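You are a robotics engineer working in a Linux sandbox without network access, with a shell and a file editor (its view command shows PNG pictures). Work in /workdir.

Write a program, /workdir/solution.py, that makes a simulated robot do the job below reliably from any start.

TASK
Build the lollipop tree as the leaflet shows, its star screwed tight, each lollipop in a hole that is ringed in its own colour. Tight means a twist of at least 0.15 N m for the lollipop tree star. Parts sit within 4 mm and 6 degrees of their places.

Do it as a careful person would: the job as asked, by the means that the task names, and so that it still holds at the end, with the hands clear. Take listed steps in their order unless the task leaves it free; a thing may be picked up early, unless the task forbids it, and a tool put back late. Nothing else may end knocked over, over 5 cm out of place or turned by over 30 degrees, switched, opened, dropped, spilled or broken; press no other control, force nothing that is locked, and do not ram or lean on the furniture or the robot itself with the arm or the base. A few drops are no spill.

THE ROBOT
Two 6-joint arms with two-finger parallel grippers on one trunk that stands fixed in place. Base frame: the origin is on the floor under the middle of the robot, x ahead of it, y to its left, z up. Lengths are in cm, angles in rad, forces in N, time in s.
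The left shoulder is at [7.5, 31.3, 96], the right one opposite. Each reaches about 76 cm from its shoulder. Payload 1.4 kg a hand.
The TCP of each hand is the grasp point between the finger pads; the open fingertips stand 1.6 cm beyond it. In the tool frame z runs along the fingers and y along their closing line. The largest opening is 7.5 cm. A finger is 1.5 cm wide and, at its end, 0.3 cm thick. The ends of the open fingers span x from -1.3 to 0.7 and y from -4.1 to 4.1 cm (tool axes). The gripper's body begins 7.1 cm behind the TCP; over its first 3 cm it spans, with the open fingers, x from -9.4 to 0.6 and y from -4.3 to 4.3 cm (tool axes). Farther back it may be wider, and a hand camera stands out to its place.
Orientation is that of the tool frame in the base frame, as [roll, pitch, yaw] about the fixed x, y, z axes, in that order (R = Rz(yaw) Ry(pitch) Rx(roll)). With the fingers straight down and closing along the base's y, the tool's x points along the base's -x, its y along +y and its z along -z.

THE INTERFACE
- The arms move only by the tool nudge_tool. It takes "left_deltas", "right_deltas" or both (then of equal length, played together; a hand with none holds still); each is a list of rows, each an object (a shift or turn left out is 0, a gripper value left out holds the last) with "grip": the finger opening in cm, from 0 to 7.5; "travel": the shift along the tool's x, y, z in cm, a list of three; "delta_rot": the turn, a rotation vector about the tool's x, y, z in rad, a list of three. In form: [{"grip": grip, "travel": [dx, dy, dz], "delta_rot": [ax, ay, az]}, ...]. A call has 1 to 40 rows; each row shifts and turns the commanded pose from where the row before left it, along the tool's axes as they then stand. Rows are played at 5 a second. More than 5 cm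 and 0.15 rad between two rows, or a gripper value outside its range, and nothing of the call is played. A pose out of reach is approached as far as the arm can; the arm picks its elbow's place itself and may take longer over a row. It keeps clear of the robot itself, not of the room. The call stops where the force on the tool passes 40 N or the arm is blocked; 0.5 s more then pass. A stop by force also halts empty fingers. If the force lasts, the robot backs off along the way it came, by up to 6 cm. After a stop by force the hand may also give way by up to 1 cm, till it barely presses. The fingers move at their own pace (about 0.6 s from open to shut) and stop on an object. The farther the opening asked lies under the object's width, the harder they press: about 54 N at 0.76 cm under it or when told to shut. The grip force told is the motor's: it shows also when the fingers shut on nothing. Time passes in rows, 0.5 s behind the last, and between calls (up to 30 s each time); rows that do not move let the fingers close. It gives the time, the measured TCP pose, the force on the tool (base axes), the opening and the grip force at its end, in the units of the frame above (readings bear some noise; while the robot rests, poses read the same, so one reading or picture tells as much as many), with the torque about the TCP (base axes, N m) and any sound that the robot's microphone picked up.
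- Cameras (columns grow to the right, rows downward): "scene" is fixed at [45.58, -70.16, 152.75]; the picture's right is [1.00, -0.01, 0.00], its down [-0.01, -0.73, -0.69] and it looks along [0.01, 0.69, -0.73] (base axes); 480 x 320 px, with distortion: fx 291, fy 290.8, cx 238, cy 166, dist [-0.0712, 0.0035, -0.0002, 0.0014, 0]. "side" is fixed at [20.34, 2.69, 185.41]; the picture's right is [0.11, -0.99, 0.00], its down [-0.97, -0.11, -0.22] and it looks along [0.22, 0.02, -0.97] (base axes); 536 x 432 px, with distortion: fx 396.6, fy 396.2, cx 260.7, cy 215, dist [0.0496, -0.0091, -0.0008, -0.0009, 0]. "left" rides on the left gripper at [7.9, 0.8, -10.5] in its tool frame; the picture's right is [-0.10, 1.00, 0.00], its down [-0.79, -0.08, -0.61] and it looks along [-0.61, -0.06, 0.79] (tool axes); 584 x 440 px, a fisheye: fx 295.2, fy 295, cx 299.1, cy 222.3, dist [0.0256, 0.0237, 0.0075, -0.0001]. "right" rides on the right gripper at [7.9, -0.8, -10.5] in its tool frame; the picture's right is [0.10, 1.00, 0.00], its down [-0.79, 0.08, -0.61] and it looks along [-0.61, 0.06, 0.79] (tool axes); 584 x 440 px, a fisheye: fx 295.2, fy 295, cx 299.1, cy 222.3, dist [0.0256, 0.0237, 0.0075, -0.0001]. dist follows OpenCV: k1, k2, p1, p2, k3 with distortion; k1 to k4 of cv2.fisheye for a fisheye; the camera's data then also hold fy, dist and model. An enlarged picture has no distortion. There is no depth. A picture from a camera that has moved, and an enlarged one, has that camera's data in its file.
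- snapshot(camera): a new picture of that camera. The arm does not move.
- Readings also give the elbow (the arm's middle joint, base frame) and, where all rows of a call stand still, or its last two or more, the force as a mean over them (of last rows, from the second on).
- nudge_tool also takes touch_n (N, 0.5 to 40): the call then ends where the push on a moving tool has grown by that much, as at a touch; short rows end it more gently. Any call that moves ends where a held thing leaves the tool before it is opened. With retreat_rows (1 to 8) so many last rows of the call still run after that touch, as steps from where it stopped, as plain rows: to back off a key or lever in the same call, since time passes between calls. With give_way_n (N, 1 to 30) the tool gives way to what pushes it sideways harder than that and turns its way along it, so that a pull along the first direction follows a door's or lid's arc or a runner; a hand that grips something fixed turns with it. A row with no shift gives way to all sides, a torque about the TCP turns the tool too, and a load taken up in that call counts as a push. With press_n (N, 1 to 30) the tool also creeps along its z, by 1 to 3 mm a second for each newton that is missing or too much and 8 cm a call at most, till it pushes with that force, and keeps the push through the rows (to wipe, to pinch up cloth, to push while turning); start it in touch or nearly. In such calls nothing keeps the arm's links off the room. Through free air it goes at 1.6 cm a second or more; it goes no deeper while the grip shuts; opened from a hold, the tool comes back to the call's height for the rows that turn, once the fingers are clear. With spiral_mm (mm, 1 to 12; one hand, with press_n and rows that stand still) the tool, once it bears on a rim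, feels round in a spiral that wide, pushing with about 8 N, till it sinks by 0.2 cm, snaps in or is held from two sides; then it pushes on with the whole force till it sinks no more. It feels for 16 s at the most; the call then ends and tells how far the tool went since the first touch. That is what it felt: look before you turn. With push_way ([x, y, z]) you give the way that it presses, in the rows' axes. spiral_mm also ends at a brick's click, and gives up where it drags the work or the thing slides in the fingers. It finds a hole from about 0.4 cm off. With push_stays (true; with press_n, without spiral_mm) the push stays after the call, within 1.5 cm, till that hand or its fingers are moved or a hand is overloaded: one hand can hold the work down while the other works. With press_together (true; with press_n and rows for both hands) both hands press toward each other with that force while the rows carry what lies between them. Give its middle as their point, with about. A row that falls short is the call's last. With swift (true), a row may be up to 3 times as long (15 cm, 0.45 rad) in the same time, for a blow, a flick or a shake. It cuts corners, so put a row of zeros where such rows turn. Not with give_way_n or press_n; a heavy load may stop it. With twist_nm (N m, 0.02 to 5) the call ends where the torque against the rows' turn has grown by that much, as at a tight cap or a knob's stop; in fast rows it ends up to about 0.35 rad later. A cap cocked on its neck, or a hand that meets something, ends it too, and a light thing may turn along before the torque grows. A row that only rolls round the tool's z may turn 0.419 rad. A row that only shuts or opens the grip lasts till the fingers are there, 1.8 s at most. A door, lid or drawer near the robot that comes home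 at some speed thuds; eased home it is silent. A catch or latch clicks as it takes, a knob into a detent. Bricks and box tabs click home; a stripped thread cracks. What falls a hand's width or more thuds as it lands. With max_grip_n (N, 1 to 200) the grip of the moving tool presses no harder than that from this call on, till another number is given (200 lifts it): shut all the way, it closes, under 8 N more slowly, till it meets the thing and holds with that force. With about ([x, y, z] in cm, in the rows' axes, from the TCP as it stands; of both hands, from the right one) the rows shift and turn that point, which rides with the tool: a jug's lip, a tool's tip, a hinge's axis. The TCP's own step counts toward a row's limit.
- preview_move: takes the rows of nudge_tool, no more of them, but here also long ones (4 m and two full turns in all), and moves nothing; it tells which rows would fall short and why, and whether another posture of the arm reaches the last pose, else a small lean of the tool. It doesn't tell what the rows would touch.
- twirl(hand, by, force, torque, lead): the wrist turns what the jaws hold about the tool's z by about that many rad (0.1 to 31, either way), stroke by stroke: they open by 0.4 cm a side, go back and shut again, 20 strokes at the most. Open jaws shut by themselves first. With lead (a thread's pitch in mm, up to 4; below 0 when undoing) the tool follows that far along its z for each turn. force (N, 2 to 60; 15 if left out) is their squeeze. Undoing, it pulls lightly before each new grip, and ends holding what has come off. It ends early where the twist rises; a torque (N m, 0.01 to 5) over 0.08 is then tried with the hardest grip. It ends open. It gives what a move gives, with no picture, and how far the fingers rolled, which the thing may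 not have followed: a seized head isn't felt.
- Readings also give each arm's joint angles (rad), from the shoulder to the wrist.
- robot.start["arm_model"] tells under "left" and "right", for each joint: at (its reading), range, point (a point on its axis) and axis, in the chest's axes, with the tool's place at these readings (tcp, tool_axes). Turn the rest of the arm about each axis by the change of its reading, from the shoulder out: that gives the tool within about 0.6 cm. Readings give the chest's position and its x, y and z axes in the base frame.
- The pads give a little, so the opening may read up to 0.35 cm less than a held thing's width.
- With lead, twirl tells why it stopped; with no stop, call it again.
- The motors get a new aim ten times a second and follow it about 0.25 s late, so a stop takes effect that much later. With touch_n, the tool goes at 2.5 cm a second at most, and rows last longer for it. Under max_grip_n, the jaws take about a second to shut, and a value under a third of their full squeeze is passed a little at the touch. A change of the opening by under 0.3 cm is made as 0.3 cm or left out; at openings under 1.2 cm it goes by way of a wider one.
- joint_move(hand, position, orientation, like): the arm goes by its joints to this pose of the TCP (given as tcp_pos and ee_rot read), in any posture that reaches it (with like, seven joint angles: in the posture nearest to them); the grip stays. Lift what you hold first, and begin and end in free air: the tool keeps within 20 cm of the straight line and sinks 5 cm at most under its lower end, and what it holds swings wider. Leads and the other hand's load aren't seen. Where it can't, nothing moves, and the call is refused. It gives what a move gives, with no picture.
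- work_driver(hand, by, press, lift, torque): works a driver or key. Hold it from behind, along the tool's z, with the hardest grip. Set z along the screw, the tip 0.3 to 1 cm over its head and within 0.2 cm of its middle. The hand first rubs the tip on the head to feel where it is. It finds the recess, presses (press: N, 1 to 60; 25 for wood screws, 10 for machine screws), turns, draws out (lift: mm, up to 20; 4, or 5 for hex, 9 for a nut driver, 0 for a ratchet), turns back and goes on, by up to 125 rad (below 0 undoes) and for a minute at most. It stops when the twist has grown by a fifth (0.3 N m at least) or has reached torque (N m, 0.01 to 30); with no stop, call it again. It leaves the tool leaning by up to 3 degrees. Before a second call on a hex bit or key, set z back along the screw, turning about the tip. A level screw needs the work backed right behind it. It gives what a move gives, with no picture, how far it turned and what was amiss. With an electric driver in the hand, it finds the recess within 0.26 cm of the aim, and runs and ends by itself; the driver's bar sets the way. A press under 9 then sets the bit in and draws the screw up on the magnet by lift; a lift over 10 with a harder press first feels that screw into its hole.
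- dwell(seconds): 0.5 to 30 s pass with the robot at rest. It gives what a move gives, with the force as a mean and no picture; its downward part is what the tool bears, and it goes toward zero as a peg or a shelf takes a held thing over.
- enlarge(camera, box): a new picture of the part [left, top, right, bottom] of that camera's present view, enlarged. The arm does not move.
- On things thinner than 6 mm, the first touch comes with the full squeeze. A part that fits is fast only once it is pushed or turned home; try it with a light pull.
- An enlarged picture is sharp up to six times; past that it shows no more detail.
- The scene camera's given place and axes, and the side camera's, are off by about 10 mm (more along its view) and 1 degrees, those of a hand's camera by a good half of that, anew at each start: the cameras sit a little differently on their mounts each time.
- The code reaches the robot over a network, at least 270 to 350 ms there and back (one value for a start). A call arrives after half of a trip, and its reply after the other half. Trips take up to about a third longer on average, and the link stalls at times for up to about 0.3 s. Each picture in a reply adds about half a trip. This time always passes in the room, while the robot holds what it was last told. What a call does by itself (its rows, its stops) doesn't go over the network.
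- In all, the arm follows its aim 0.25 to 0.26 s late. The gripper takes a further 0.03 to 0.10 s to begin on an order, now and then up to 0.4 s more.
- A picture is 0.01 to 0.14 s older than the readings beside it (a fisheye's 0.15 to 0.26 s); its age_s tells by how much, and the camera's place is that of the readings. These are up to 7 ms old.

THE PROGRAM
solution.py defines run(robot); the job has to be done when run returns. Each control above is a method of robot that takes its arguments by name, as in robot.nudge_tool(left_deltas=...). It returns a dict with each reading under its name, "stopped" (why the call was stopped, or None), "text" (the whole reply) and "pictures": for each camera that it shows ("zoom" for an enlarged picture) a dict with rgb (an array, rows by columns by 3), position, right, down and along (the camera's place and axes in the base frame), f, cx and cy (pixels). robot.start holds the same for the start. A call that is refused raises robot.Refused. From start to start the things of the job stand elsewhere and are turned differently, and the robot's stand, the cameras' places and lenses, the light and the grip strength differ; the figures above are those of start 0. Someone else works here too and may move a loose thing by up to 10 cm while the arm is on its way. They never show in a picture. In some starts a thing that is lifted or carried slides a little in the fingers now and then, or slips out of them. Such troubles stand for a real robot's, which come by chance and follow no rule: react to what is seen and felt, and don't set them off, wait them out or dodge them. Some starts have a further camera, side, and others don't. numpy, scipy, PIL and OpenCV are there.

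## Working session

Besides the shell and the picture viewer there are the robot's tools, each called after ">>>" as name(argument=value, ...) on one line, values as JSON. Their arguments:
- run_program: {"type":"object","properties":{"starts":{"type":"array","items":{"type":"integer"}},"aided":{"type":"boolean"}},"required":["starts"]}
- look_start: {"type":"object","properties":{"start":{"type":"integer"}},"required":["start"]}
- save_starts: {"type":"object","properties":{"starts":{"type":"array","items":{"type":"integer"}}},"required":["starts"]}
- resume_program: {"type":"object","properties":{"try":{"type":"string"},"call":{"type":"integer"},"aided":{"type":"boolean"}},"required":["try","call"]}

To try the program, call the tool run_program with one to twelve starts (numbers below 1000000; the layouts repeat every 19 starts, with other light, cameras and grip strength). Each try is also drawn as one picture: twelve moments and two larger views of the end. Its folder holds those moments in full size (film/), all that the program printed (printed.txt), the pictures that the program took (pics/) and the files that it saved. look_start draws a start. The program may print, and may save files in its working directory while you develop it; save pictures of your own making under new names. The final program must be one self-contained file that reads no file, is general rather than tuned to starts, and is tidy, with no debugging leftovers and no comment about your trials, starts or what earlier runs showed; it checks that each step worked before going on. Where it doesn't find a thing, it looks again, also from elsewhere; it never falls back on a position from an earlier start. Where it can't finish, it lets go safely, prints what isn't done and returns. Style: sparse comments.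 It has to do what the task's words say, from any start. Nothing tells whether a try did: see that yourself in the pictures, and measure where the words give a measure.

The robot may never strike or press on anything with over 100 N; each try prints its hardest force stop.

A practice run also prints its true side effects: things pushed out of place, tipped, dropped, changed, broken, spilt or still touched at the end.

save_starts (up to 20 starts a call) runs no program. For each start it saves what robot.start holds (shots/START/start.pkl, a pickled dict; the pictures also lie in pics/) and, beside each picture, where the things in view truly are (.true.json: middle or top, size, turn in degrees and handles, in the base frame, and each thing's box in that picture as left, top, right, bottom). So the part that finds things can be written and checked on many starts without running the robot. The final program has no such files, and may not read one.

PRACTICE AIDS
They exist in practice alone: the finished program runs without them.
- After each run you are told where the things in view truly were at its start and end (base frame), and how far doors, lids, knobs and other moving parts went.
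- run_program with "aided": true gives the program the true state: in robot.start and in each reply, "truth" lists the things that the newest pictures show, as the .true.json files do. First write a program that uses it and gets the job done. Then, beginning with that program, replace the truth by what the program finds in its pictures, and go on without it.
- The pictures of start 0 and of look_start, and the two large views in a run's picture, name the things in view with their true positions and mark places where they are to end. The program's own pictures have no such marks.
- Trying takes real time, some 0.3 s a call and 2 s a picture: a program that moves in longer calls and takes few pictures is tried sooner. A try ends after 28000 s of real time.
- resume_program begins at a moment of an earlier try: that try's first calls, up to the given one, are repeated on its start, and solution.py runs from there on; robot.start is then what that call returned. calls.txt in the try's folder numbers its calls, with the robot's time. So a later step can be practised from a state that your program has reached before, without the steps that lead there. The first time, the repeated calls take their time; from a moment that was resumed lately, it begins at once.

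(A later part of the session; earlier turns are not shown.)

```bash
cd /workdir; for s in 17 36 55; do echo == $s; cat runs/062_start$s/log.txt | sed 's/  */ /g' | cut -c1-170 | head -40; done
```

```text
== 17
65 calibration 175 0 0.77 [43.78 6.66 77.42 -0.01]
117 calibration 175 166 0.89 [43.54 6.51 77.4 -0.01]
117 greens [(array([ 57.29, -39.52, 75.23]), array([0., 0., 1.]), 0.27764127764127766), (array([ 51.4 , -29.88, 82.62]), array([0., 0., 1.]), 0.606280193236715)]
117 pick green lollipop 28.64 right ball [ 57.29 -39.52 75.23] axis in tool [-0. -0.64 -0.77] 3.42 164.4
120 spot green lollipop [ 0.07 -0.05 0.03] [-0. -0. 0.] q 0.45
123 spot green lollipop [-0.02 0.09 0.09] [ 0. 0. -0.] q 0.52
129 take right ball off [-0.03 -0.05 0.04] [0.15 0.18 0.26]
130 width 2.58 2.62 58.0
132 lifted [0.45 0.05 6.71] [ 0.29 -0.1 0.53]
133 evidence -0.6 5.58
134 evidence 1.36 47.41
134 hold green lollipop right [-0.13 -0.02 0.91] [ 0. -0.64 -0.77] moved [ 0.04 -0.02 0.05] 0.0 q 0.28
134 setting 0.15 0.83 least 0.04
137 to [0.13 0.24 0.9 ] tip [0.14 0.28 1.1 ] tilt [-0.01 -0.24 0.12] F [1.9 2.3 0.7]
138 evidence 5.89 35.66
138 hold green lollipop right [-0.22 0.04 0.9 ] [-0.28 -0.13 -0.95] moved [-0.09 0.06 -0. ] 35.66 q 0.61
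139 TROUBLE Trouble('the green lollipop has turned in the hand') 
139 setting 1000.02 0.83 least 0.04
139 hand over green lollipop to left stick axis in tool [-0.97 0. 0.26] [46.65 24.14 84.33] 223.0
142 evidence 5.9 0.49
142 hold green lollipop right [-0.26 -0.02 0.87] [-0.28 -0.12 -0.95] moved [-0.04 -0.06 -0.03] 0.49 q 0.7
145 evidence 6.31 0.48
145 hold green lollipop left [-0.18 -0.07 0.86] [-0.28 -0.12 -0.95] moved [ 0.09 -0.05 -0.01] 0.48 q 0.58
147 evidence 6.96 1.86
147 spot green lollipop [ 0.02 -0.03 -0. ] [-1.83 0.15 -0.32] q 0.62
151 take left stick off [ 0.03 0.03 -0.11] [-0.06 0.08 -0.08]
152 width 0.28 0.38 58.3
157 evidence 3.12 55.38
157 hold green lollipop left [-6.34 0.08 2.3 ] [-0.96 0.02 0.26] moved [-0.01 0.08 -0.02] 0.68 q 0.07
157 TROUBLE Lost('the green lollipop got lost') 
159 set aside green lollipop [ 36.82 -22.21 76.6 ] [-0.09 -1. 0. ] 2.58
178 found green lollipop [ 51.39 -30. 82.7 ] [0. 0. 1.]
178 found green lollipop [ 36.65 -21.92 76.65] [-0.07 -1. -0.01]
178 pick green lollipop 5.67 right stick [ 36.65 -21.92 76.65] axis in tool [ 1. 0. -0.] 1.98 285.3
181 evidence 8.8 0.23
181 spot green lollipop [ 0.07 0. -0.02] [ 0.02 -0. 0.23] q 0.82
183 evidence 8.8 0.41
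183 spot green lollipop [ 0.01 -0. -0.07] [-0.19 0.01 0.36] q 0.84
187 take right stick off [-0.03 0.08 0.26] [ 0.26 -0.26 0.21]
188 width 0.25 0.38 58.3
== 36
68 calibration 181 0 0.66 [43.76 6.56 77.43 -0.02]
120 calibration 181 189 0.76 [43.57 6.51 77.49 -0.01]
120 greens [(array([ 57.42, -39.5 , 75.49]), array([0., 0., 1.]), 0.2857142857142857), (array([ 51.44, -29.93, 82.75]), array([0., 0., 1.]), 0.627906976744186)]
120 pick green lollipop 29.59 right ball [ 57.42 -39.5 75.49] axis in tool [-0. -0.64 -0.77] 3.42 172.5
123 spot green lollipop [-0.05 0.05 0.05] [ 0. -0. -0.] q 0.55
125 spot green lollipop [-0. 0. 0.02] [ 0. -0. 0.] q 0.54
131 take right ball off [ 0.01 -0.02 -0.01] [-0.09 0.21 -0.06]
132 width 2.63 2.62 57.9
134 lifted [0.19 0.03 6.39] [0.42 0.03 0.65]
135 evidence 0.02 9.35
136 evidence 1.8 29.16
136 hold green lollipop right [-0.24 -0.02 0.88] [-0. -0.64 -0.77] moved [-0.03 -0.02 -0.02] 0.0 q 0.32
136 setting 0.15 0.83 least 0.04
139 to [0.12 0.23 0.9 ] tip [-0.08 0.29 0.89] tilt [-0.01 0.37 0.29] F [-3.7 -6.5 0.8]
140 evidence 5.6 32.06
140 hold green lollipop right [-0.16 -0.09 0.85] [-0.08 -0.14 -0.99] moved [ 0.08 -0.06 -0.04] 32.06 q 0.62
141 TROUBLE Trouble('the green lollipop has turned in the hand') 
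141 setting 1000.02 0.83 least 0.04
141 hand over green lollipop to left stick axis in tool [0.97 0. 0.26] [42.89 22.94 84.12] 230.9
144 evidence 5.1 0.36
144 hold green lollipop right [-0.28 -0.12 0.75] [-0.07 -0.14 -0.99] moved [-0.12 -0.03 -0.1 ] 0.36 q 0.69
147 evidence 7.0 0.21
147 hold green lollipop left [-0.31 -0.02 0.97] [-0.08 -0.14 -0.99] moved [-0.03 0.1 0.23] 0.21 q 0.43
149 evidence 8.89 6.42
149 spot green lollipop [ 0.02 -0.03 -0. ] [5.34 2.42 2.61] q 0.46
154 take left stick off [-0.09 -0.03 0.01] [-0.04 0.1 -0.01]
155 width 0.25 0.38 58.2
159 evidence 3.06 3.77
159 hold green lollipop left [ 4.78 -0.06 2.19] [0.97 0.01 0.24] moved [-0.03 -0.06 0.25] 1.58 q 0.88
161 setting 1000.02 1000.0 least 0.04
161 hand over green lollipop to right ball axis in tool [-0.15 -0.5 -0.85] [45.47 25.12 84.57] 263.7
164 hold green lollipop left [ 4.79 -0.07 2.18] [0.97 0.01 0.23] moved [ 0.01 -0.01 -0.01] 0.23 q 0.91
167 evidence 3.11 1.94
167 hold green lollipop right [ 4.94 -0.1 1.84] [0.98 0.01 0.21] moved [ 0.15 -0.03 -0.34] 1.54 q 0.75
169 evidence 1.58 2.53
169 spot green lollipop [-0.04 -0.08 0.03] [-2.37 -0.01 0.88] q 0.4
173 take right ball off [0.04 0.09 0.13] [-0.17 -0.55 0.08]
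174 width 2.56 2.62 58.4
178 evidence 8.81 2.2
178 hold green lollipop right [-0.35 -0.05 0.83] [-0.14 -0.53 -0.84] moved [-0.11 -0.05 0.06] 2.2 q 0.45
== 55
65 calibration 174 0 0.61 [43.77 6.57 77.5 -0.01]
117 calibration 174 199 0.7 [43.6 6.56 77.46 -0.01]
117 greens [(array([ 57.39, -39.48, 75.36]), array([0., 0., 1.]), 0.5169082125603864), (array([ 51.41, -29.95, 82.75]), array([0., 0., 1.]), 0.7486910994764397)]
117 pick green lollipop 28.39 right ball [ 57.39 -39.48 75.36] axis in tool [-0. -0.64 -0.77] 3.42 156.4
120 spot green lollipop [-0.06 -0.08 -0.06] [ 0. -0. -0.] q 0.5
122 spot green lollipop [0.02 0.02 0.05] [ 0. -0. -0.] q 0.57
128 take right ball off [-0.04 0.16 0.16] [ 0.02 -0.14 0.08]
129 width 2.65 2.62 59.0
131 lifted [ 0.41 -0.04 6.95] [0.22 0.09 0.58]
132 evidence -0.8 6.92
133 evidence 1.55 29.13
133 hold green lollipop right [-0.25 -0.02 0.67] [-0. -0.64 -0.77] moved [-0.09 -0.02 -0.07] 0.0 q 0.35
133 setting 0.15 0.83 least 0.04
136 to [0.11 0.24 0.9 ] tip [0.11 0.18 1.01] tilt [ 0. 0.11 -0.11] F [-0.1 -0.1 2.6]
137 evidence 5.52 36.48
137 hold green lollipop right [-0.37 -0.1 0.59] [-0.09 -0.07 -0.99] moved [-0.12 -0.08 -0.08] 36.48 q 0.67
138 TROUBLE Trouble('the green lollipop has turned in the hand') 
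138 setting 1000.02 0.83 least 0.04
138 hand over green lollipop to left stick axis in tool [ 1. 0. -0.] [41.93 26.94 86.28] 212.4
141 evidence 5.43 0.53
141 hold green lollipop right [-0.23 -0.11 0.59] [-0.1 -0.06 -0.99] moved [ 0.13 -0.01 -0. ] 0.53 q 0.56
144 evidence 6.95 0.16
145 evidence 7.03 0.35
145 hold green lollipop left [-0.28 -0.11 0.84] [-0.1 -0.06 -0.99] moved [-0.04 -0. 0.25] 0.16 q 0.36
147 evidence 8.85 3.04
148 evidence 8.49 0.53
148 spot green lollipop [ 0. -0.09 -0.01] [2.81 0.77 1.74] q 0.32
152 take left stick off [-0.07 -0.03 -0.08] [0.31 0.16 0.14]
153 width 0.25 0.38 57.8
157 evidence 5.76 17.99
157 hold green lollipop left [ 6.11 -0.01 0.87] [ 0.96 0.03 -0.27] moved [ 0.14 -0.01 0.19] 16.16 q 0.89
159 setting 1000.02 1000.0 least 0.04
159 hand over green lollipop to right ball axis in tool [-0.5 0. -0.87] [46.32 28.9 85.2 ] 245.8
162 hold green lollipop left [ 6.02 -0.06 0.91] [ 0.96 0.03 -0.27] moved [-0.09 -0.05 0.05] 0.6 q 0.84
165 evidence 6.56 0.05
165 hold green lollipop right [ 5.93 -0.12 0.65] [ 0.95 0.02 -0.3 ] moved [-0.09 -0.06 -0.26] 2.11 q 0.65
167 evidence 1.01 17.52
167 spot green lollipop [ 0.02 -0.06 0.02] [ 0. 0. -0.] q 0.4
171 take right ball off [-0.08 -0.01 0.01] [-0.3 -0.06 0.36]
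172 width 2.7 2.62 58.9
```

```bash
cd /workdir; cat dev/p8.py dev/p8a.py dev/p8b.py
```

```text
# ---------------------------------------------------------------- joining

def radial(mouth):
    """The frame of a mouth on the tree, with x pointing away from the trunk."""
    return pose(mouth) @ turn(Z, np.arctan2(mouth[1], mouth[0]))


class Joint:
    """Leads an arm's load to a mouth: a hole's rim or a peg's top, with z up."""

    def __init__(self, arm, mouth):
        self.arm, self.thing = arm, arm.load
        self.entry = pose(ENTRY[self.thing.kind] * Z)
        self.bias = at(arm.bias)
        self.face(mouth)

    def face(self, mouth):
        M = inv(mouth) @ self.thing.T
        yaw = np.arctan2(M[1, 0] - M[0, 1], M[0, 0] + M[1, 1])
        self.hole, self.mouth = mouth, mouth @ turn(Z, yaw - wrap(yaw, PI / 2) * (SYMMETRY[self.thing.kind] == 4))

    @property
    def tip(self):
        return at(inv(self.mouth) @ self.thing.T @ self.entry)

    def tool(self, point, tilt=0 * Z):
        return self.mouth @ pose(point) @ turn(tilt) @ inv(self.entry) @ self.arm.hold

    def move(self, point, tilt=0 * Z, speed=2.5, **options):
        self.arm.slide(pose(self.bias) @ self.tool(point, tilt), speed, **options)
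        LOG('      to', np.array(point), 'tip', self.tip, 'tilt', np.degrees(rotvec(inv(self.mouth) @ self.thing.T)), 'F', self.arm.force)  #D
        return self.tip

    def trace(self, points, tilt=0 * Z):
        self.arm.slide([pose(self.bias) @ self.tool(point, tilt) for point in points], 1.5)
        LOG('      trace', np.array(points[-1]), 'tip', self.tip, 'tilt', np.degrees(rotvec(inv(self.mouth) @ self.thing.T)), 'F', self.arm.force)  #D
        return self.tip

    def correct(self, miss, share):
        self.bias = self.bias - share * self.mouth[:3, :3] @ miss

    def hover(self, point, tilt=0 * Z, within=0.12, tries=3):
        for _ in range(tries):
            miss = self.move(point, tilt) - point
            if norm(miss[:2]) < within and abs(miss[2]) < 0.25:
                break
            self.correct(miss, 0.6)

    def drop_in(self, offset):
        """Tries to slip the load's tip in by lowering it straight."""
        for _ in range(2):
            self.hover(offset + 0.35 * Z)
            if self.trace([offset - 0.75 * Z, offset - 0.75 * Z + 0.55 * self.down])[2] < -0.42:
                return True
            self.move(offset + 1.2 * Z)
        return False

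    def dip(self, corner):
        return np.cross(Z, unit(corner)) * (0.18 if self.thing.kind == 'trunk' else -0.15)

    def corner_in(self, corner, offset):
        """Dips one corner of a square joint in, slides it home along the diagonal and straightens up."""
        tilt = self.dip(corner)
        self.hover(offset - 0.25 * corner + 0.85 * Z, tilt, 0.15, 2)
        self.move(offset - 0.25 * corner - 0.5 * Z, tilt, 1.5)
        self.move(offset + 0.45 * corner - 0.7 * Z, tilt, 1.2)
        self.move(offset + 0.1 * corner - 1.2 * Z, speed=1.5)
        return self.tip[2] < -0.55

    def push_home(self):
        """Pushes the load down, rocking it if it sticks; beside its place it would go deeper."""
        depth = SUNK[self.thing.kind]
        for tilt in [0 * Z, *circle(4, 0.035), 0 * Z]:
            tip = self.move(-(depth + 0.9) * Z, tilt)
            if tip[2] < 0.4 - depth:
                self.move([*tip[:2], tip[2] - 0.2])
                return tip[2] > -0.5 - depth
        return False

    @property
    def down(self):
        """The way to aim for a straight push down, as the arm yields mostly at its shoulder."""
        out = (at(self.mouth) - self.arm.shoulder) @ self.mouth[:3, :3]
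        return -Z + out * [1, 1, 0] * out[2] / norm(out[:2]) ** 2

    def feel_in(self, random):
        """Presses a stick's tip into its hole; where it misses, drags it lightly across."""
        self.hover(0.3 * Z, tries=2)
        hole, path = 0 * Z, [0 * Z]
        for k in range(5):
            tip = self.trace(path + list(hole + circle(4, 0.15) + np.linspace(0.4, 1.0, 4)[:, None] * self.down))
            if tip[2] < -0.4:
                return True
            hole, path = random.normal(0, 0.04 * k, 3) * [1, 1, 0], []
            way = unit((hole - tip) * [1, 1, 0])
            for pull in 0.4, 0.7, 1.0:
                if tip[2] > -0.2 and (hole - tip) @ way > 0.03:
                    self.correct(Z * (tip[2] > 0.1), 0.2)
                    tip = self.trace([hole + 0.3 * self.down, hole + pull * way + 0.3 * self.down])
        return False

    def sink(self):
        """Lowers a stick till it bears on its hole's bottom; beside the hole it would go deeper."""
        bottom, path = -SUNK['lollipop'] * Z, []
        for press, least in (0.9, 1.35), (1.2, 1.25):
            depth = -self.trace([*path, bottom, bottom + press * self.down])[2]
            if depth > least:
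                self.trace([bottom + 0.2 * self.down])
                return depth < 2.05
            path = list(circle(4, 0.3, -2))
        return False


class Fitter(Hands):
    def marks(self, upper):
        """What can be seen of the tree's base or of its upper part, in the base's frame."""
        if not upper:
            return ring_pieces(BASE_HOLES, self.ring_colours)
        return ring_pieces(TIER_HOLES + BODY * Z, ['pink'] * 4) + [('steel', tube(0.3, ROD - 0.9, ROD, 12))]

    def tree_view(self, arm, thing, mouth, upper, radius=9.5, before=None):
        """A picture of a thing and the marks around a mouth; from the other arm if this one sees them poorly."""
        near = np.array([points.mean(0) for _, points in self.marks(upper)])
        near = carry(self.base, near[norm((near - mouth)[:, :2]) < radius])
        eye = at(arm.T @ arm.eye)
        flat = unit(eye - (thing.middle if thing.placed else near.mean(0)))[2] < 0.3
        side = (flat or self.screened(arm, thing)) and self.side_view(arm, thing, at(before.T) if before else eye, 1.5, near)
        return side or self.sight(arm, thing, 1.5, near)

    def tree_in(self, view, mouth, upper, doubt=1):
        """The tree's pose as a view shows it around a mouth, and how well."""
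        spread = doubt * np.array([0.25, 0.25, 0.12, 0.025, 0.025, 0.05] if upper else [0.25, 0.25, 0.12, 0.008, 0.008, 0.015])
        attempt = lambda shift: fit([view], self.marks(upper), pose(shift) @ self.base, spread, pivot=pose(mouth * [1, 1, 0]))
        first = attempt(0 * Z)
        tree, quality = first if first[1] > 0.45 else max(first, *map(attempt, circle(6, 0.7)), key=lambda result: result[1])
        LOG('   tree', carry(tree, [mouth])[0] - carry(self.base, [mouth])[0], np.degrees(rotvec(tree @ inv(self.base))), 'q', quality)  #D
        return tree, quality

    def watch(self, arm, views, mouth, upper):
        """Measures the hold from pictures taken by the other arm, each of them placed by the tree's marks."""
        thing = arm.load
        for view in views:
            view.T = self.base @ inv(self.tree_in(view, mouth, upper)[0]) @ view.T
        T, quality = locate(views, thing, [thing.T], [0.3] * 3 + [1e-3 if thing.kind == 'lollipop' else 0.04] * 3, pose(), 0.15)
        LOG('   watch', at(T) - at(thing.T), np.degrees(axis(T) - axis(thing.T)), quality, [unit(at(v.T) - at(T)) for v in views])  #D
        for k, view in enumerate(views): SHOT(view, f'watch{k}', (thing.pieces + [('white', tube(STICK, -TIP, -NECK, 24))] * (thing.kind == 'lollipop'), T), (self.marks(upper), self.base))  #D
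        if quality > 0.22:
            thing.T, arm.hold = T, inv(T) @ arm.T

    def line_up(self, joint, mouth, height, doubtful=False):
        """Hovers over a mouth, given in the base's frame, and measures both the load and the tree; gives the change at the tip."""
        arm, upper = joint.arm, mouth[2] > 0 and joint.thing.kind != 'tier'
        point = height * Z
        if joint.thing.kind == 'lollipop':
            # The white tip shows best against the far side of the coloured ring.
            eye = at(inv(joint.mouth) @ joint.tool(point) @ arm.eye)
            behind = -0.85 * unit(eye * [1, 1, 0])
            point = behind + (eye - behind) * height / eye[2]
        joint.move(point, speed=4)
        view = self.tree_view(arm, joint.thing, mouth, upper)
        before, tip = arm.hold, joint.tip
        if view.arm is not arm:
            self.watch(arm, [self.tree_view(arm, joint.thing, mouth, upper, before=view), view], mouth, upper)
        elif not self.check_hold(arm, view) or doubtful:
            self.examine(arm, view)
        if norm(rotvec(inv(before) @ arm.hold)) > 0.2:
            raise Trouble(f'the {joint.thing.name} has turned in the hand')
        tree, quality = self.tree_in(view, mouth, upper)
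        SHOT(view, 'tree', (self.marks(upper), tree), (arm.load.pieces, arm.load.T))  #D
        if quality < 0.2:
            raise Shifted('the tree is not where it was')
        joint.face(tree @ radial(mouth))
        return norm(joint.tip - tip)

    def enter(self, joint, mouth, offset, doubtful):
        """Tries once to push the load home."""
        arm, kind = joint.arm, joint.thing.kind
        lead = (ROD - SHAFT) * (kind == 'tier')
        if self.line_up(joint, mouth, lead + 0.9, doubtful) > 0.35:
            self.line_up(joint, mouth, lead + 0.9)
        if kind == 'lollipop':
            return joint.feel_in(self.random) and joint.sink()
        if SYMMETRY[kind] == 4:
            if lead:
                joint.hover((lead + 0.5) * Z)
            corners = brick([-1, 1], [-1, 1], [0])
            tools = np.array([joint.tool(0 * Z, joint.dip(corner)) for corner in corners])
            cost = self.trial(arm, tools, [(0 * Z, 0, arm.width), (Z, 0, arm.width)], [joint.thing])
            entered = joint.corner_in(corners[np.argmin(cost + self.random.uniform(0, 0.5, 4))], offset)
        else:
            entered = joint.drop_in(offset)
        return entered and (kind == 'star' or joint.push_home())

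    def seat(self, arm, mouth, T):
        """Joins the load, still held, to the tree; T is the tool's pose when it is home."""
        thing = arm.load
        self.park(self.other(arm))
        self.go(arm, arm.ik(pose(RISE[thing.kind] * Z) @ T))
        joint = Joint(arm, self.base @ radial(mouth))
        ahead = unit(at(inv(self.base @ pose(mouth)) @ T @ arm.eye) * [1, 1, 0])
        try:
            for k, offset in enumerate(0.2 * np.array([0 * Z, 0 * Z, *self.random.permutation([ahead, -ahead]), *np.cross([Z, -Z], ahead)])):
                if self.enter(joint, mouth, offset, k % 2 and thing.kind == 'lollipop'):
                    return joint
            raise Trouble(f'the {thing.name} does not go in')
        except Trouble:
            arm.retreat(max(RISE[thing.kind] - SUNK[thing.kind] - joint.tip[2], 0.5) * Z)
            raise

    def leave(self, joint):
        """Lets go of a part that is home and sees that it stays there."""
        arm, thing = joint.arm, joint.thing
        self.let_go(arm, 0.8)
        thing.T = home = joint.mouth @ pose(-(SUNK[thing.kind] + ENTRY[thing.kind]) * Z)
        seen = self.spot(arm, thing, [], 2)
        off = thing.middle - carry(home, [MIDDLE[thing.kind] * Z])[0]
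        LOG('   left', off, axis(thing.T), TRUTH(arm.robot, thing), arm.robot.clock)  #D
        if not seen or norm(off) > 1.3:
            raise Lost(thing)


# ---------------------------------------------------------------- the star

PLATE = [g for g in GRASPS['star'] if g.zone == 'plate' and g.finish < NEVER]
NOTCH = 2 * PI / NOTCHES
TIGHT = 0.27


class Turner(Fitter):
    def best_stroke(self, star):
        """Arm, grasp, its pose on the star and the number of notches for the next clockwise stroke."""
        T = star.T @ spins(NOTCHES)[:, None] @ np.array([g.G for g in PLATE])
        stages = [(0 * Z, 0, 2.7), (0 * Z, 2.5, 4), (0 * Z, BACK, 5)]
        failed = sum(8 * np.exp(-(norm(T - F).sum(-1) / 1.5) ** 2) for F in star.failures[-3:])
        reach = sweeps(np.array([self.trial(arm, T, stages, [star]) + failed for arm in self.arms]))
        onward = reach.max((0, 2))
        onward = np.maximum(onward, np.roll(onward, NOTCHES // 2))
        options = [(n + 0.8 * min(onward[spin - n + d] for d in (-1, 0, 1)) - 2 * PLATE[k].finish, a, k, spin, n)
                   for a, k, spin in itertools.product((0, 1), range(len(PLATE)), (0, NOTCHES // 2)) for n in range(1, reach[a, spin, k] + 1)]
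        if not options:
            raise Trouble('the star is out of reach')
        _, a, k, spin, n = max(options)
        return self.arms[a], PLATE[k], spins(NOTCHES)[spin] @ PLATE[k].G, n

    def stroke(self, arm, notches):
        """Turns the held star clockwise and lets it go; tells whether the twist beyond the arm's friction was tight."""
        star = arm.load
        start = pose(-0.2 * Z) @ arm.bias @ star.T
        turned, firm = 0.0, []
        while turned < notches - 0.1 and len(firm) < 6 and (len(firm) < 2 or np.mean(firm[-2:]) < TIGHT):
            steps = turned + np.linspace(0, 0.4 if firm else min(3, notches - turned), 2 if firm else 4)[1:]
            path = arm.ik(start @ turn(Z, -steps * NOTCH) @ arm.hold)
            if leeway(path).min() < 0:
                break
            arm.play(list(path), **({} if firm else {'twist_nm': 0.18}))
            turned = steps[-1] if not arm.stopped else max(turned + 0.3, -rotvec(inv(start) @ star.T)[2] / NOTCH)
            net = arm.torque[2] - np.median(arm.idle_twist)
            firm = firm + [net] if net > 0.15 or (arm.stopped and not firm) else []
            LOG('      turn', turned * 7.5, 'w', arm.width, 'M', arm.torque[2], 'net', net) if firm else 0  #D
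            if not firm:
                arm.idle_twist.append(arm.torque[2])
        tight = len(firm) == 6 or len(firm) > 1 and np.mean(firm[-2:]) >= TIGHT
        if tight:
            # The trunk has been turned to the end of its play in the base; this eases it back to the middle.
            arm.slide(pose(at(start)) @ turn(Z, 0.09) @ pose(-at(star.T)) @ arm.T)
        self.let_go(arm, 1.8)
        return tight

    def start_thread(self, arm):
        """Gives the star, which the arm holds on the rod, its first turn."""
        star, loose = arm.load, arm.width + 1.8
        T = star.T @ turn(Z, -np.arange(1, 13) * NOTCH) @ arm.hold
        self.stroke(arm, np.cumprod(self.trial(arm, T, [(0 * Z, 0, loose), (0 * Z, 5, loose)], [star]) < 4).sum())

    def tighten(self, star):
        """Screws the star down, the hands taking turns."""
        star.failures, unseen, felt = [], 0, False
        for _ in range(40):
            arm, grasp, G, notches = self.best_stroke(star)
            self.park(self.other(arm))
            star.failures.append(star.T @ G)
            if not self.reach(arm, arm.ik(star.T @ G @ pose(-BACK * Z)), 4.0):
                continue
            unseen = 0 if self.spot(arm, star, [], 2) else unseen + 1
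            if unseen == 3:
                raise Lost(star)
            if unseen:
                continue
            LOG('stroke', arm.name, notches, at(inv(self.base) @ star.T), arm.robot.clock)  #D
            down = at(inv(self.base) @ star.T)[2] < BODY + HUB + BEAD + 0.25
            arm.slide(arm.bias @ star.T @ G, 6)
            if self.close(arm, star, grasp, G, 4.0):
                star.failures, before, felt = [], felt, self.stroke(arm, notches)
                if felt and (down or before):
                    return
        raise Trouble('the star does not get tight')


# ---------------------------------------------------------------- the lollipops

LEANING = 0.07
FULL = 0.42
DEPTH = {False: 1.6, True: 1.48}
FROM_ABOVE = np.array([grasp.finish for grasp in GRASPS['lollipop']])


def pushers():
    """Ways to push a ball along z: their bother, the hand's opening, and the tool's poses around the ball's middle."""
    def around(point, way, rolls):
        return turn(Z, rolls) @ inv(frame(point, way, np.cross(Y, way) + 1e-3 * X))

    for edge, way in ([0, 0, 1.6], Z), ([0.6, 0, 1.6], unit([1, 0, 1.5])), ([0.6, 0, 1.6], unit([1.5, 0, 1])), ([0.62, 0, 0.9], X):
        yield 0, 1.7, around(edge + 1.05 * way, way, np.add.outer([0, PI], [-0.35, -0.17, 0, 0.17, 0.35]).ravel())
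        yield 4, 0, around(edge + BALL * way, way, np.arange(36) * PI / 18)
    for side, width, slope in itertools.product((1, -1), (3.5, 4.6), (0, 0.3, 0.55)):
        yield 3 + 4 * slope, width, turn(Y, -slope) @ around([-0.2, side * (BALL - width / 2), 0.9], side * Y, np.arange(36) * PI / 18)


class Planter(Turner):
    """A loose stick leans in its hole: within bounds along or across the tree's rim, too far between these ways."""

    def standing(self, thing, mouth, view=None, arm=None):
        """The frame of a hole and a lollipop's pose in it, as a view or an arm's camera shows them; or None."""
        upper = mouth[2] > 0
        view = view or self.tree_view(arm, thing, mouth, upper, 13)
        tree, certain = self.tree_in(view, mouth, upper, 2)
        hole = frame(at(tree @ radial(mouth)), axis(self.base), axis(tree @ radial(mouth), 0))
        guesses = np.array([at(inv(hole) @ thing.T) * [1, 1, 0]] if thing.holder else [0 * Z, *circle(4, 0.7)])
        doubt = 0.2 if thing.holder else 0.5
        T, quality = locate([view], thing, hole @ pose(guesses + (TIP - DEPTH[upper]) * Z), [doubt, doubt, 0.03] + [1e-3] * 3, pose())
        ball = at(inv(hole) @ T)
        LOG('   ball', ball, 'from', at(inv(hole) @ thing.T), 'q', quality); SHOT(view, 'ball', (thing.pieces, T), (self.marks(upper), tree))  #D
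        if certain > 0.2 and quality > 0.42 and norm(ball[:2]) < 1.3 and unit(at(view.T) - at(T))[2] > 0.25:
            return hole, frame(ball, ball + 0.9 * Z)
        return None

    def release(self, joint, mouth):
        """Lets go of a lollipop so that it leans squarely, or on the tier ready for a push, and measures how it stands."""
        arm, thing, upper = joint.arm, joint.thing, mouth[2] > 0
        if seen := self.standing(thing, mouth, arm=arm):
            thing.T = seen[0] @ seen[1]
            arm.hold = inv(thing.T) @ arm.T
            joint.face(seen[0])
        ways = circle(4, 1.3 if upper else 1, 0, upper * PI / 4)
        sides = ways @ (inv(joint.mouth) @ joint.hole)[:3, :3].T
        bottom, tilts, spares = -DEPTH[upper] * Z, LEANING * np.cross(Z, sides), (1.6, 1.2, 0.8)
        tools = np.array([joint.tool(bottom, tilt) for tilt in tilts])
        cost = np.array([self.trial(arm, tools, [(0 * Z, back, arm.width + spare) for back in (0, 1.5, 3, 5)], [thing], 0.2) - spare for spare in spares])
        cost += self.random.uniform(0, 0.5, 4)
        cost += [min(self.best_push(thing, joint.hole, -0.6 * way)[0], 9) for way in ways] if upper else [0, 0.6, 0.4, 0.6]
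        n, k = np.unravel_index(cost.argmin(), cost.shape)
        joint.trace([bottom + 0.1 * Z] * 2 + [bottom + 0.08 * sides[k] + (0.05 if upper else 0.15) * joint.down] * 2, tilts[k])
        LOG('   release', k, spares[n], cost[n], 'closing', axis(inv(joint.hole) @ arm.T, 1), 'ball', at(inv(joint.hole) @ thing.T), 'axis', np.degrees(axis(inv(joint.hole) @ thing.T)[:2]))  #D
        self.let_go(arm, spares[n])
        seen = self.standing(thing, mouth, arm=arm)
        if not seen and not self.spot(arm, thing, [], 2):
            raise Lost(thing)
        thing.T = self.base @ radial(mouth) @ (seen[1] if seen else pose((TIP - SUNK['lollipop']) * Z))
        LOG('   LEAN', thing.name, seen and at(seen[1]), 'truth', TRUTH(arm.robot, thing), arm.robot.clock)  #D

    def remedies(self, slot, upright=False):
        """The axes of its hole along which a push would bring a lollipop nearer to leaning squarely, or to standing upright."""
        lean = np.abs(self.lean(slot.thing, slot.mouth))
        full = [way for way in (X, Y) if lean @ way > FULL]
        if upright:
            return full + [X + Y] * (len(full) == 2)
        return [X + Y - way for way in full if lean @ (X + Y - way) > slot.tolerance]

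    def set_again(self, thing, mouth):
        """Takes hold of a lollipop in its hole and lets it go anew."""
        before, thing.failures = at(thing.T), []
        self.pick(thing, dict.fromkeys(self.arms, FROM_ABOVE))
        arm = thing.holder
        self.release(Joint(arm, pose(at(thing.T) - before) @ self.base @ radial(mouth)), mouth)

    def best_push(self, thing, hole, stroke):
        """Cost, arm, opening and the tool's pose for touching a lollipop's ball to push it by a stroke in its hole's frame."""
        options, way = [], hole[:3, :3] @ unit(stroke)
        for arm, (bother, width, poses) in itertools.product(self.arms, pushers()):
            if width != 1.7 and np.abs(stroke[:2]).min() > 0.3:
                continue
            T = frame(at(thing.T), way, Z) @ poses
            cost = np.maximum(self.trial(arm, T, [(-0.4 * way, back, width) for back in (0, 1.5, 3, 5)], []),
                              self.trial(arm, T, [(norm(stroke) * way, back, width + (width == 1.7)) for back in (0, 2)], [thing]))
            cost += bother + sum(8 * np.exp(-(norm(T - F).sum(-1) / 2) ** 2) for F in thing.failures) + 6 * (width == 1.7) * axis(T, 1)[:, 2] ** 2
            alive = cost < NEVER
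            if alive.any():
                E = T[alive] @ arm.eye
                marks = carry(hole, [*circle(4, 1.0), 6 * Z])
                shown = arm.lens.sample(unhidden(arm.lens), arm.lens.pixel(carry(inv(E), marks))).mean(1)
                rays = unit(at(thing.T) - at(E))
                cost[alive] += 8 * (1 - shown) + 6 * self.blindness(at(E), marks, thing) + 3 * (rays @ way) ** 2 + 6 * (1 + rays[:, 2]) ** 2
                cost[alive] += 0.2 * np.abs(arm.ik(T[alive]) - arm.q).max(1)
                options.append((cost.min(), arm, width, T[cost.argmin()]))
        return min(options, key=lambda option: option[0], default=(NEVER, None, None, None))

    def push(self, thing, mouth, choices, past):
        """Pushes a standing lollipop's ball along one of a choice of axes, from the side on which it leans to just past the middle."""
        hole, lean = self.base @ radial(mouth), self.lean(thing, mouth)
        options = []
        for axes in choices:
            goal = np.where(axes, -past, np.where(np.abs(lean) > FULL, 0.65, past)) * np.sign(lean)
            cost, *rest = self.best_push(thing, hole, (goal - lean) * axes)
            options.append((cost - 4 * sum(axes), *rest, goal, unit(-np.sign(lean) * axes)))
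        cost, arm, width, T, goal, way = min(options, key=lambda option: option[0])
        ahead = hole[:3, :3] @ way
        LOG('push', mouth, 'from', lean, 'to', goal, cost, arm and (arm.name, width, axis(T), ahead @ T[:3, :3]), self.arms[0].robot.clock)  #D
        if cost > (12 if mouth[2] else 6):
            raise Trouble(f'the {thing.name} cannot be pushed')
        self.park(self.other(arm))
        thing.failures.append(T)
        self.go(arm, arm.ik(pose(-0.4 * ahead) @ T @ pose(-4 * Z)), width)
        touch, seen = carry(inv(T), [at(thing.T)])[0], self.gauge(arm, thing, mouth)
        if not seen or norm(self.lean(thing, mouth) - lean) > 0.35:
            return
        hole, lean, target = seen[0], self.lean(thing, mouth), goal + at(seen[1]) * Z
        start = pose(carry(hole, [target + ((lean - goal) @ way - 0.4) * way])[0] - carry(T, [touch])[0]) @ T
        lacking = lambda: target - carry(inv(hole) @ arm.T, [touch])[0]
        across = lambda miss: np.clip(0.6 * (miss - (miss @ way) * way), -0.2, 0.2)
        nudge = lambda shift, speed: arm.slide(pose(hole[:3, :3] @ shift) @ arm.fk(arm.aim), speed)
        arm.slide(arm.bias @ start, 4)
        arm.settle(start, touch, 0.2, 1)
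        for _ in range(7):
            if lacking() @ way > 0.5:
                nudge(across(lacking()) + min(lacking() @ way - 0.35, 0.28) * way, 0.8)
                LOG('      run-up', lacking())  #D
        for _ in range(6):
            left = goal - self.lean(thing, mouth) if self.gauge(arm, thing, mouth) else 0 * Z
            LOG('   pushed', self.lean(thing, mouth), 'hand', carry(inv(hole) @ arm.T, [touch])[0], TRUTH(arm.robot, thing))  #D
            if left @ way < 0.06:
                break
            nudge(across(left * (width == 1.7) + lacking() * Z) * (left @ way > 0.25) + min(0.6 * left @ way, 0.2) * way, 0.3)
        if width == 1.7:
            arm.grip(2.7)
            self.gauge(arm, thing, mouth); LOG('   opened', self.lean(thing, mouth), TRUTH(arm.robot, thing))  #D
        arm.slide(pose(-0.5 * ahead) @ arm.fk(arm.aim))
        arm.back_off(4)
        self.gauge(arm, thing, mouth)
        thing.failures.pop()
        LOG('   PUSHED', self.lean(thing, mouth), TRUTH(arm.robot, thing), arm.robot.clock)  #D

    def lean(self, thing, mouth):
        return at(inv(self.base @ radial(mouth)) @ thing.T) * [1, 1, 0]

    def gauge(self, arm, thing, mouth):
        seen = self.standing(thing, mouth, arm=arm)
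        if seen:
            thing.T = self.base @ radial(mouth) @ seen[1]
        return seen
```

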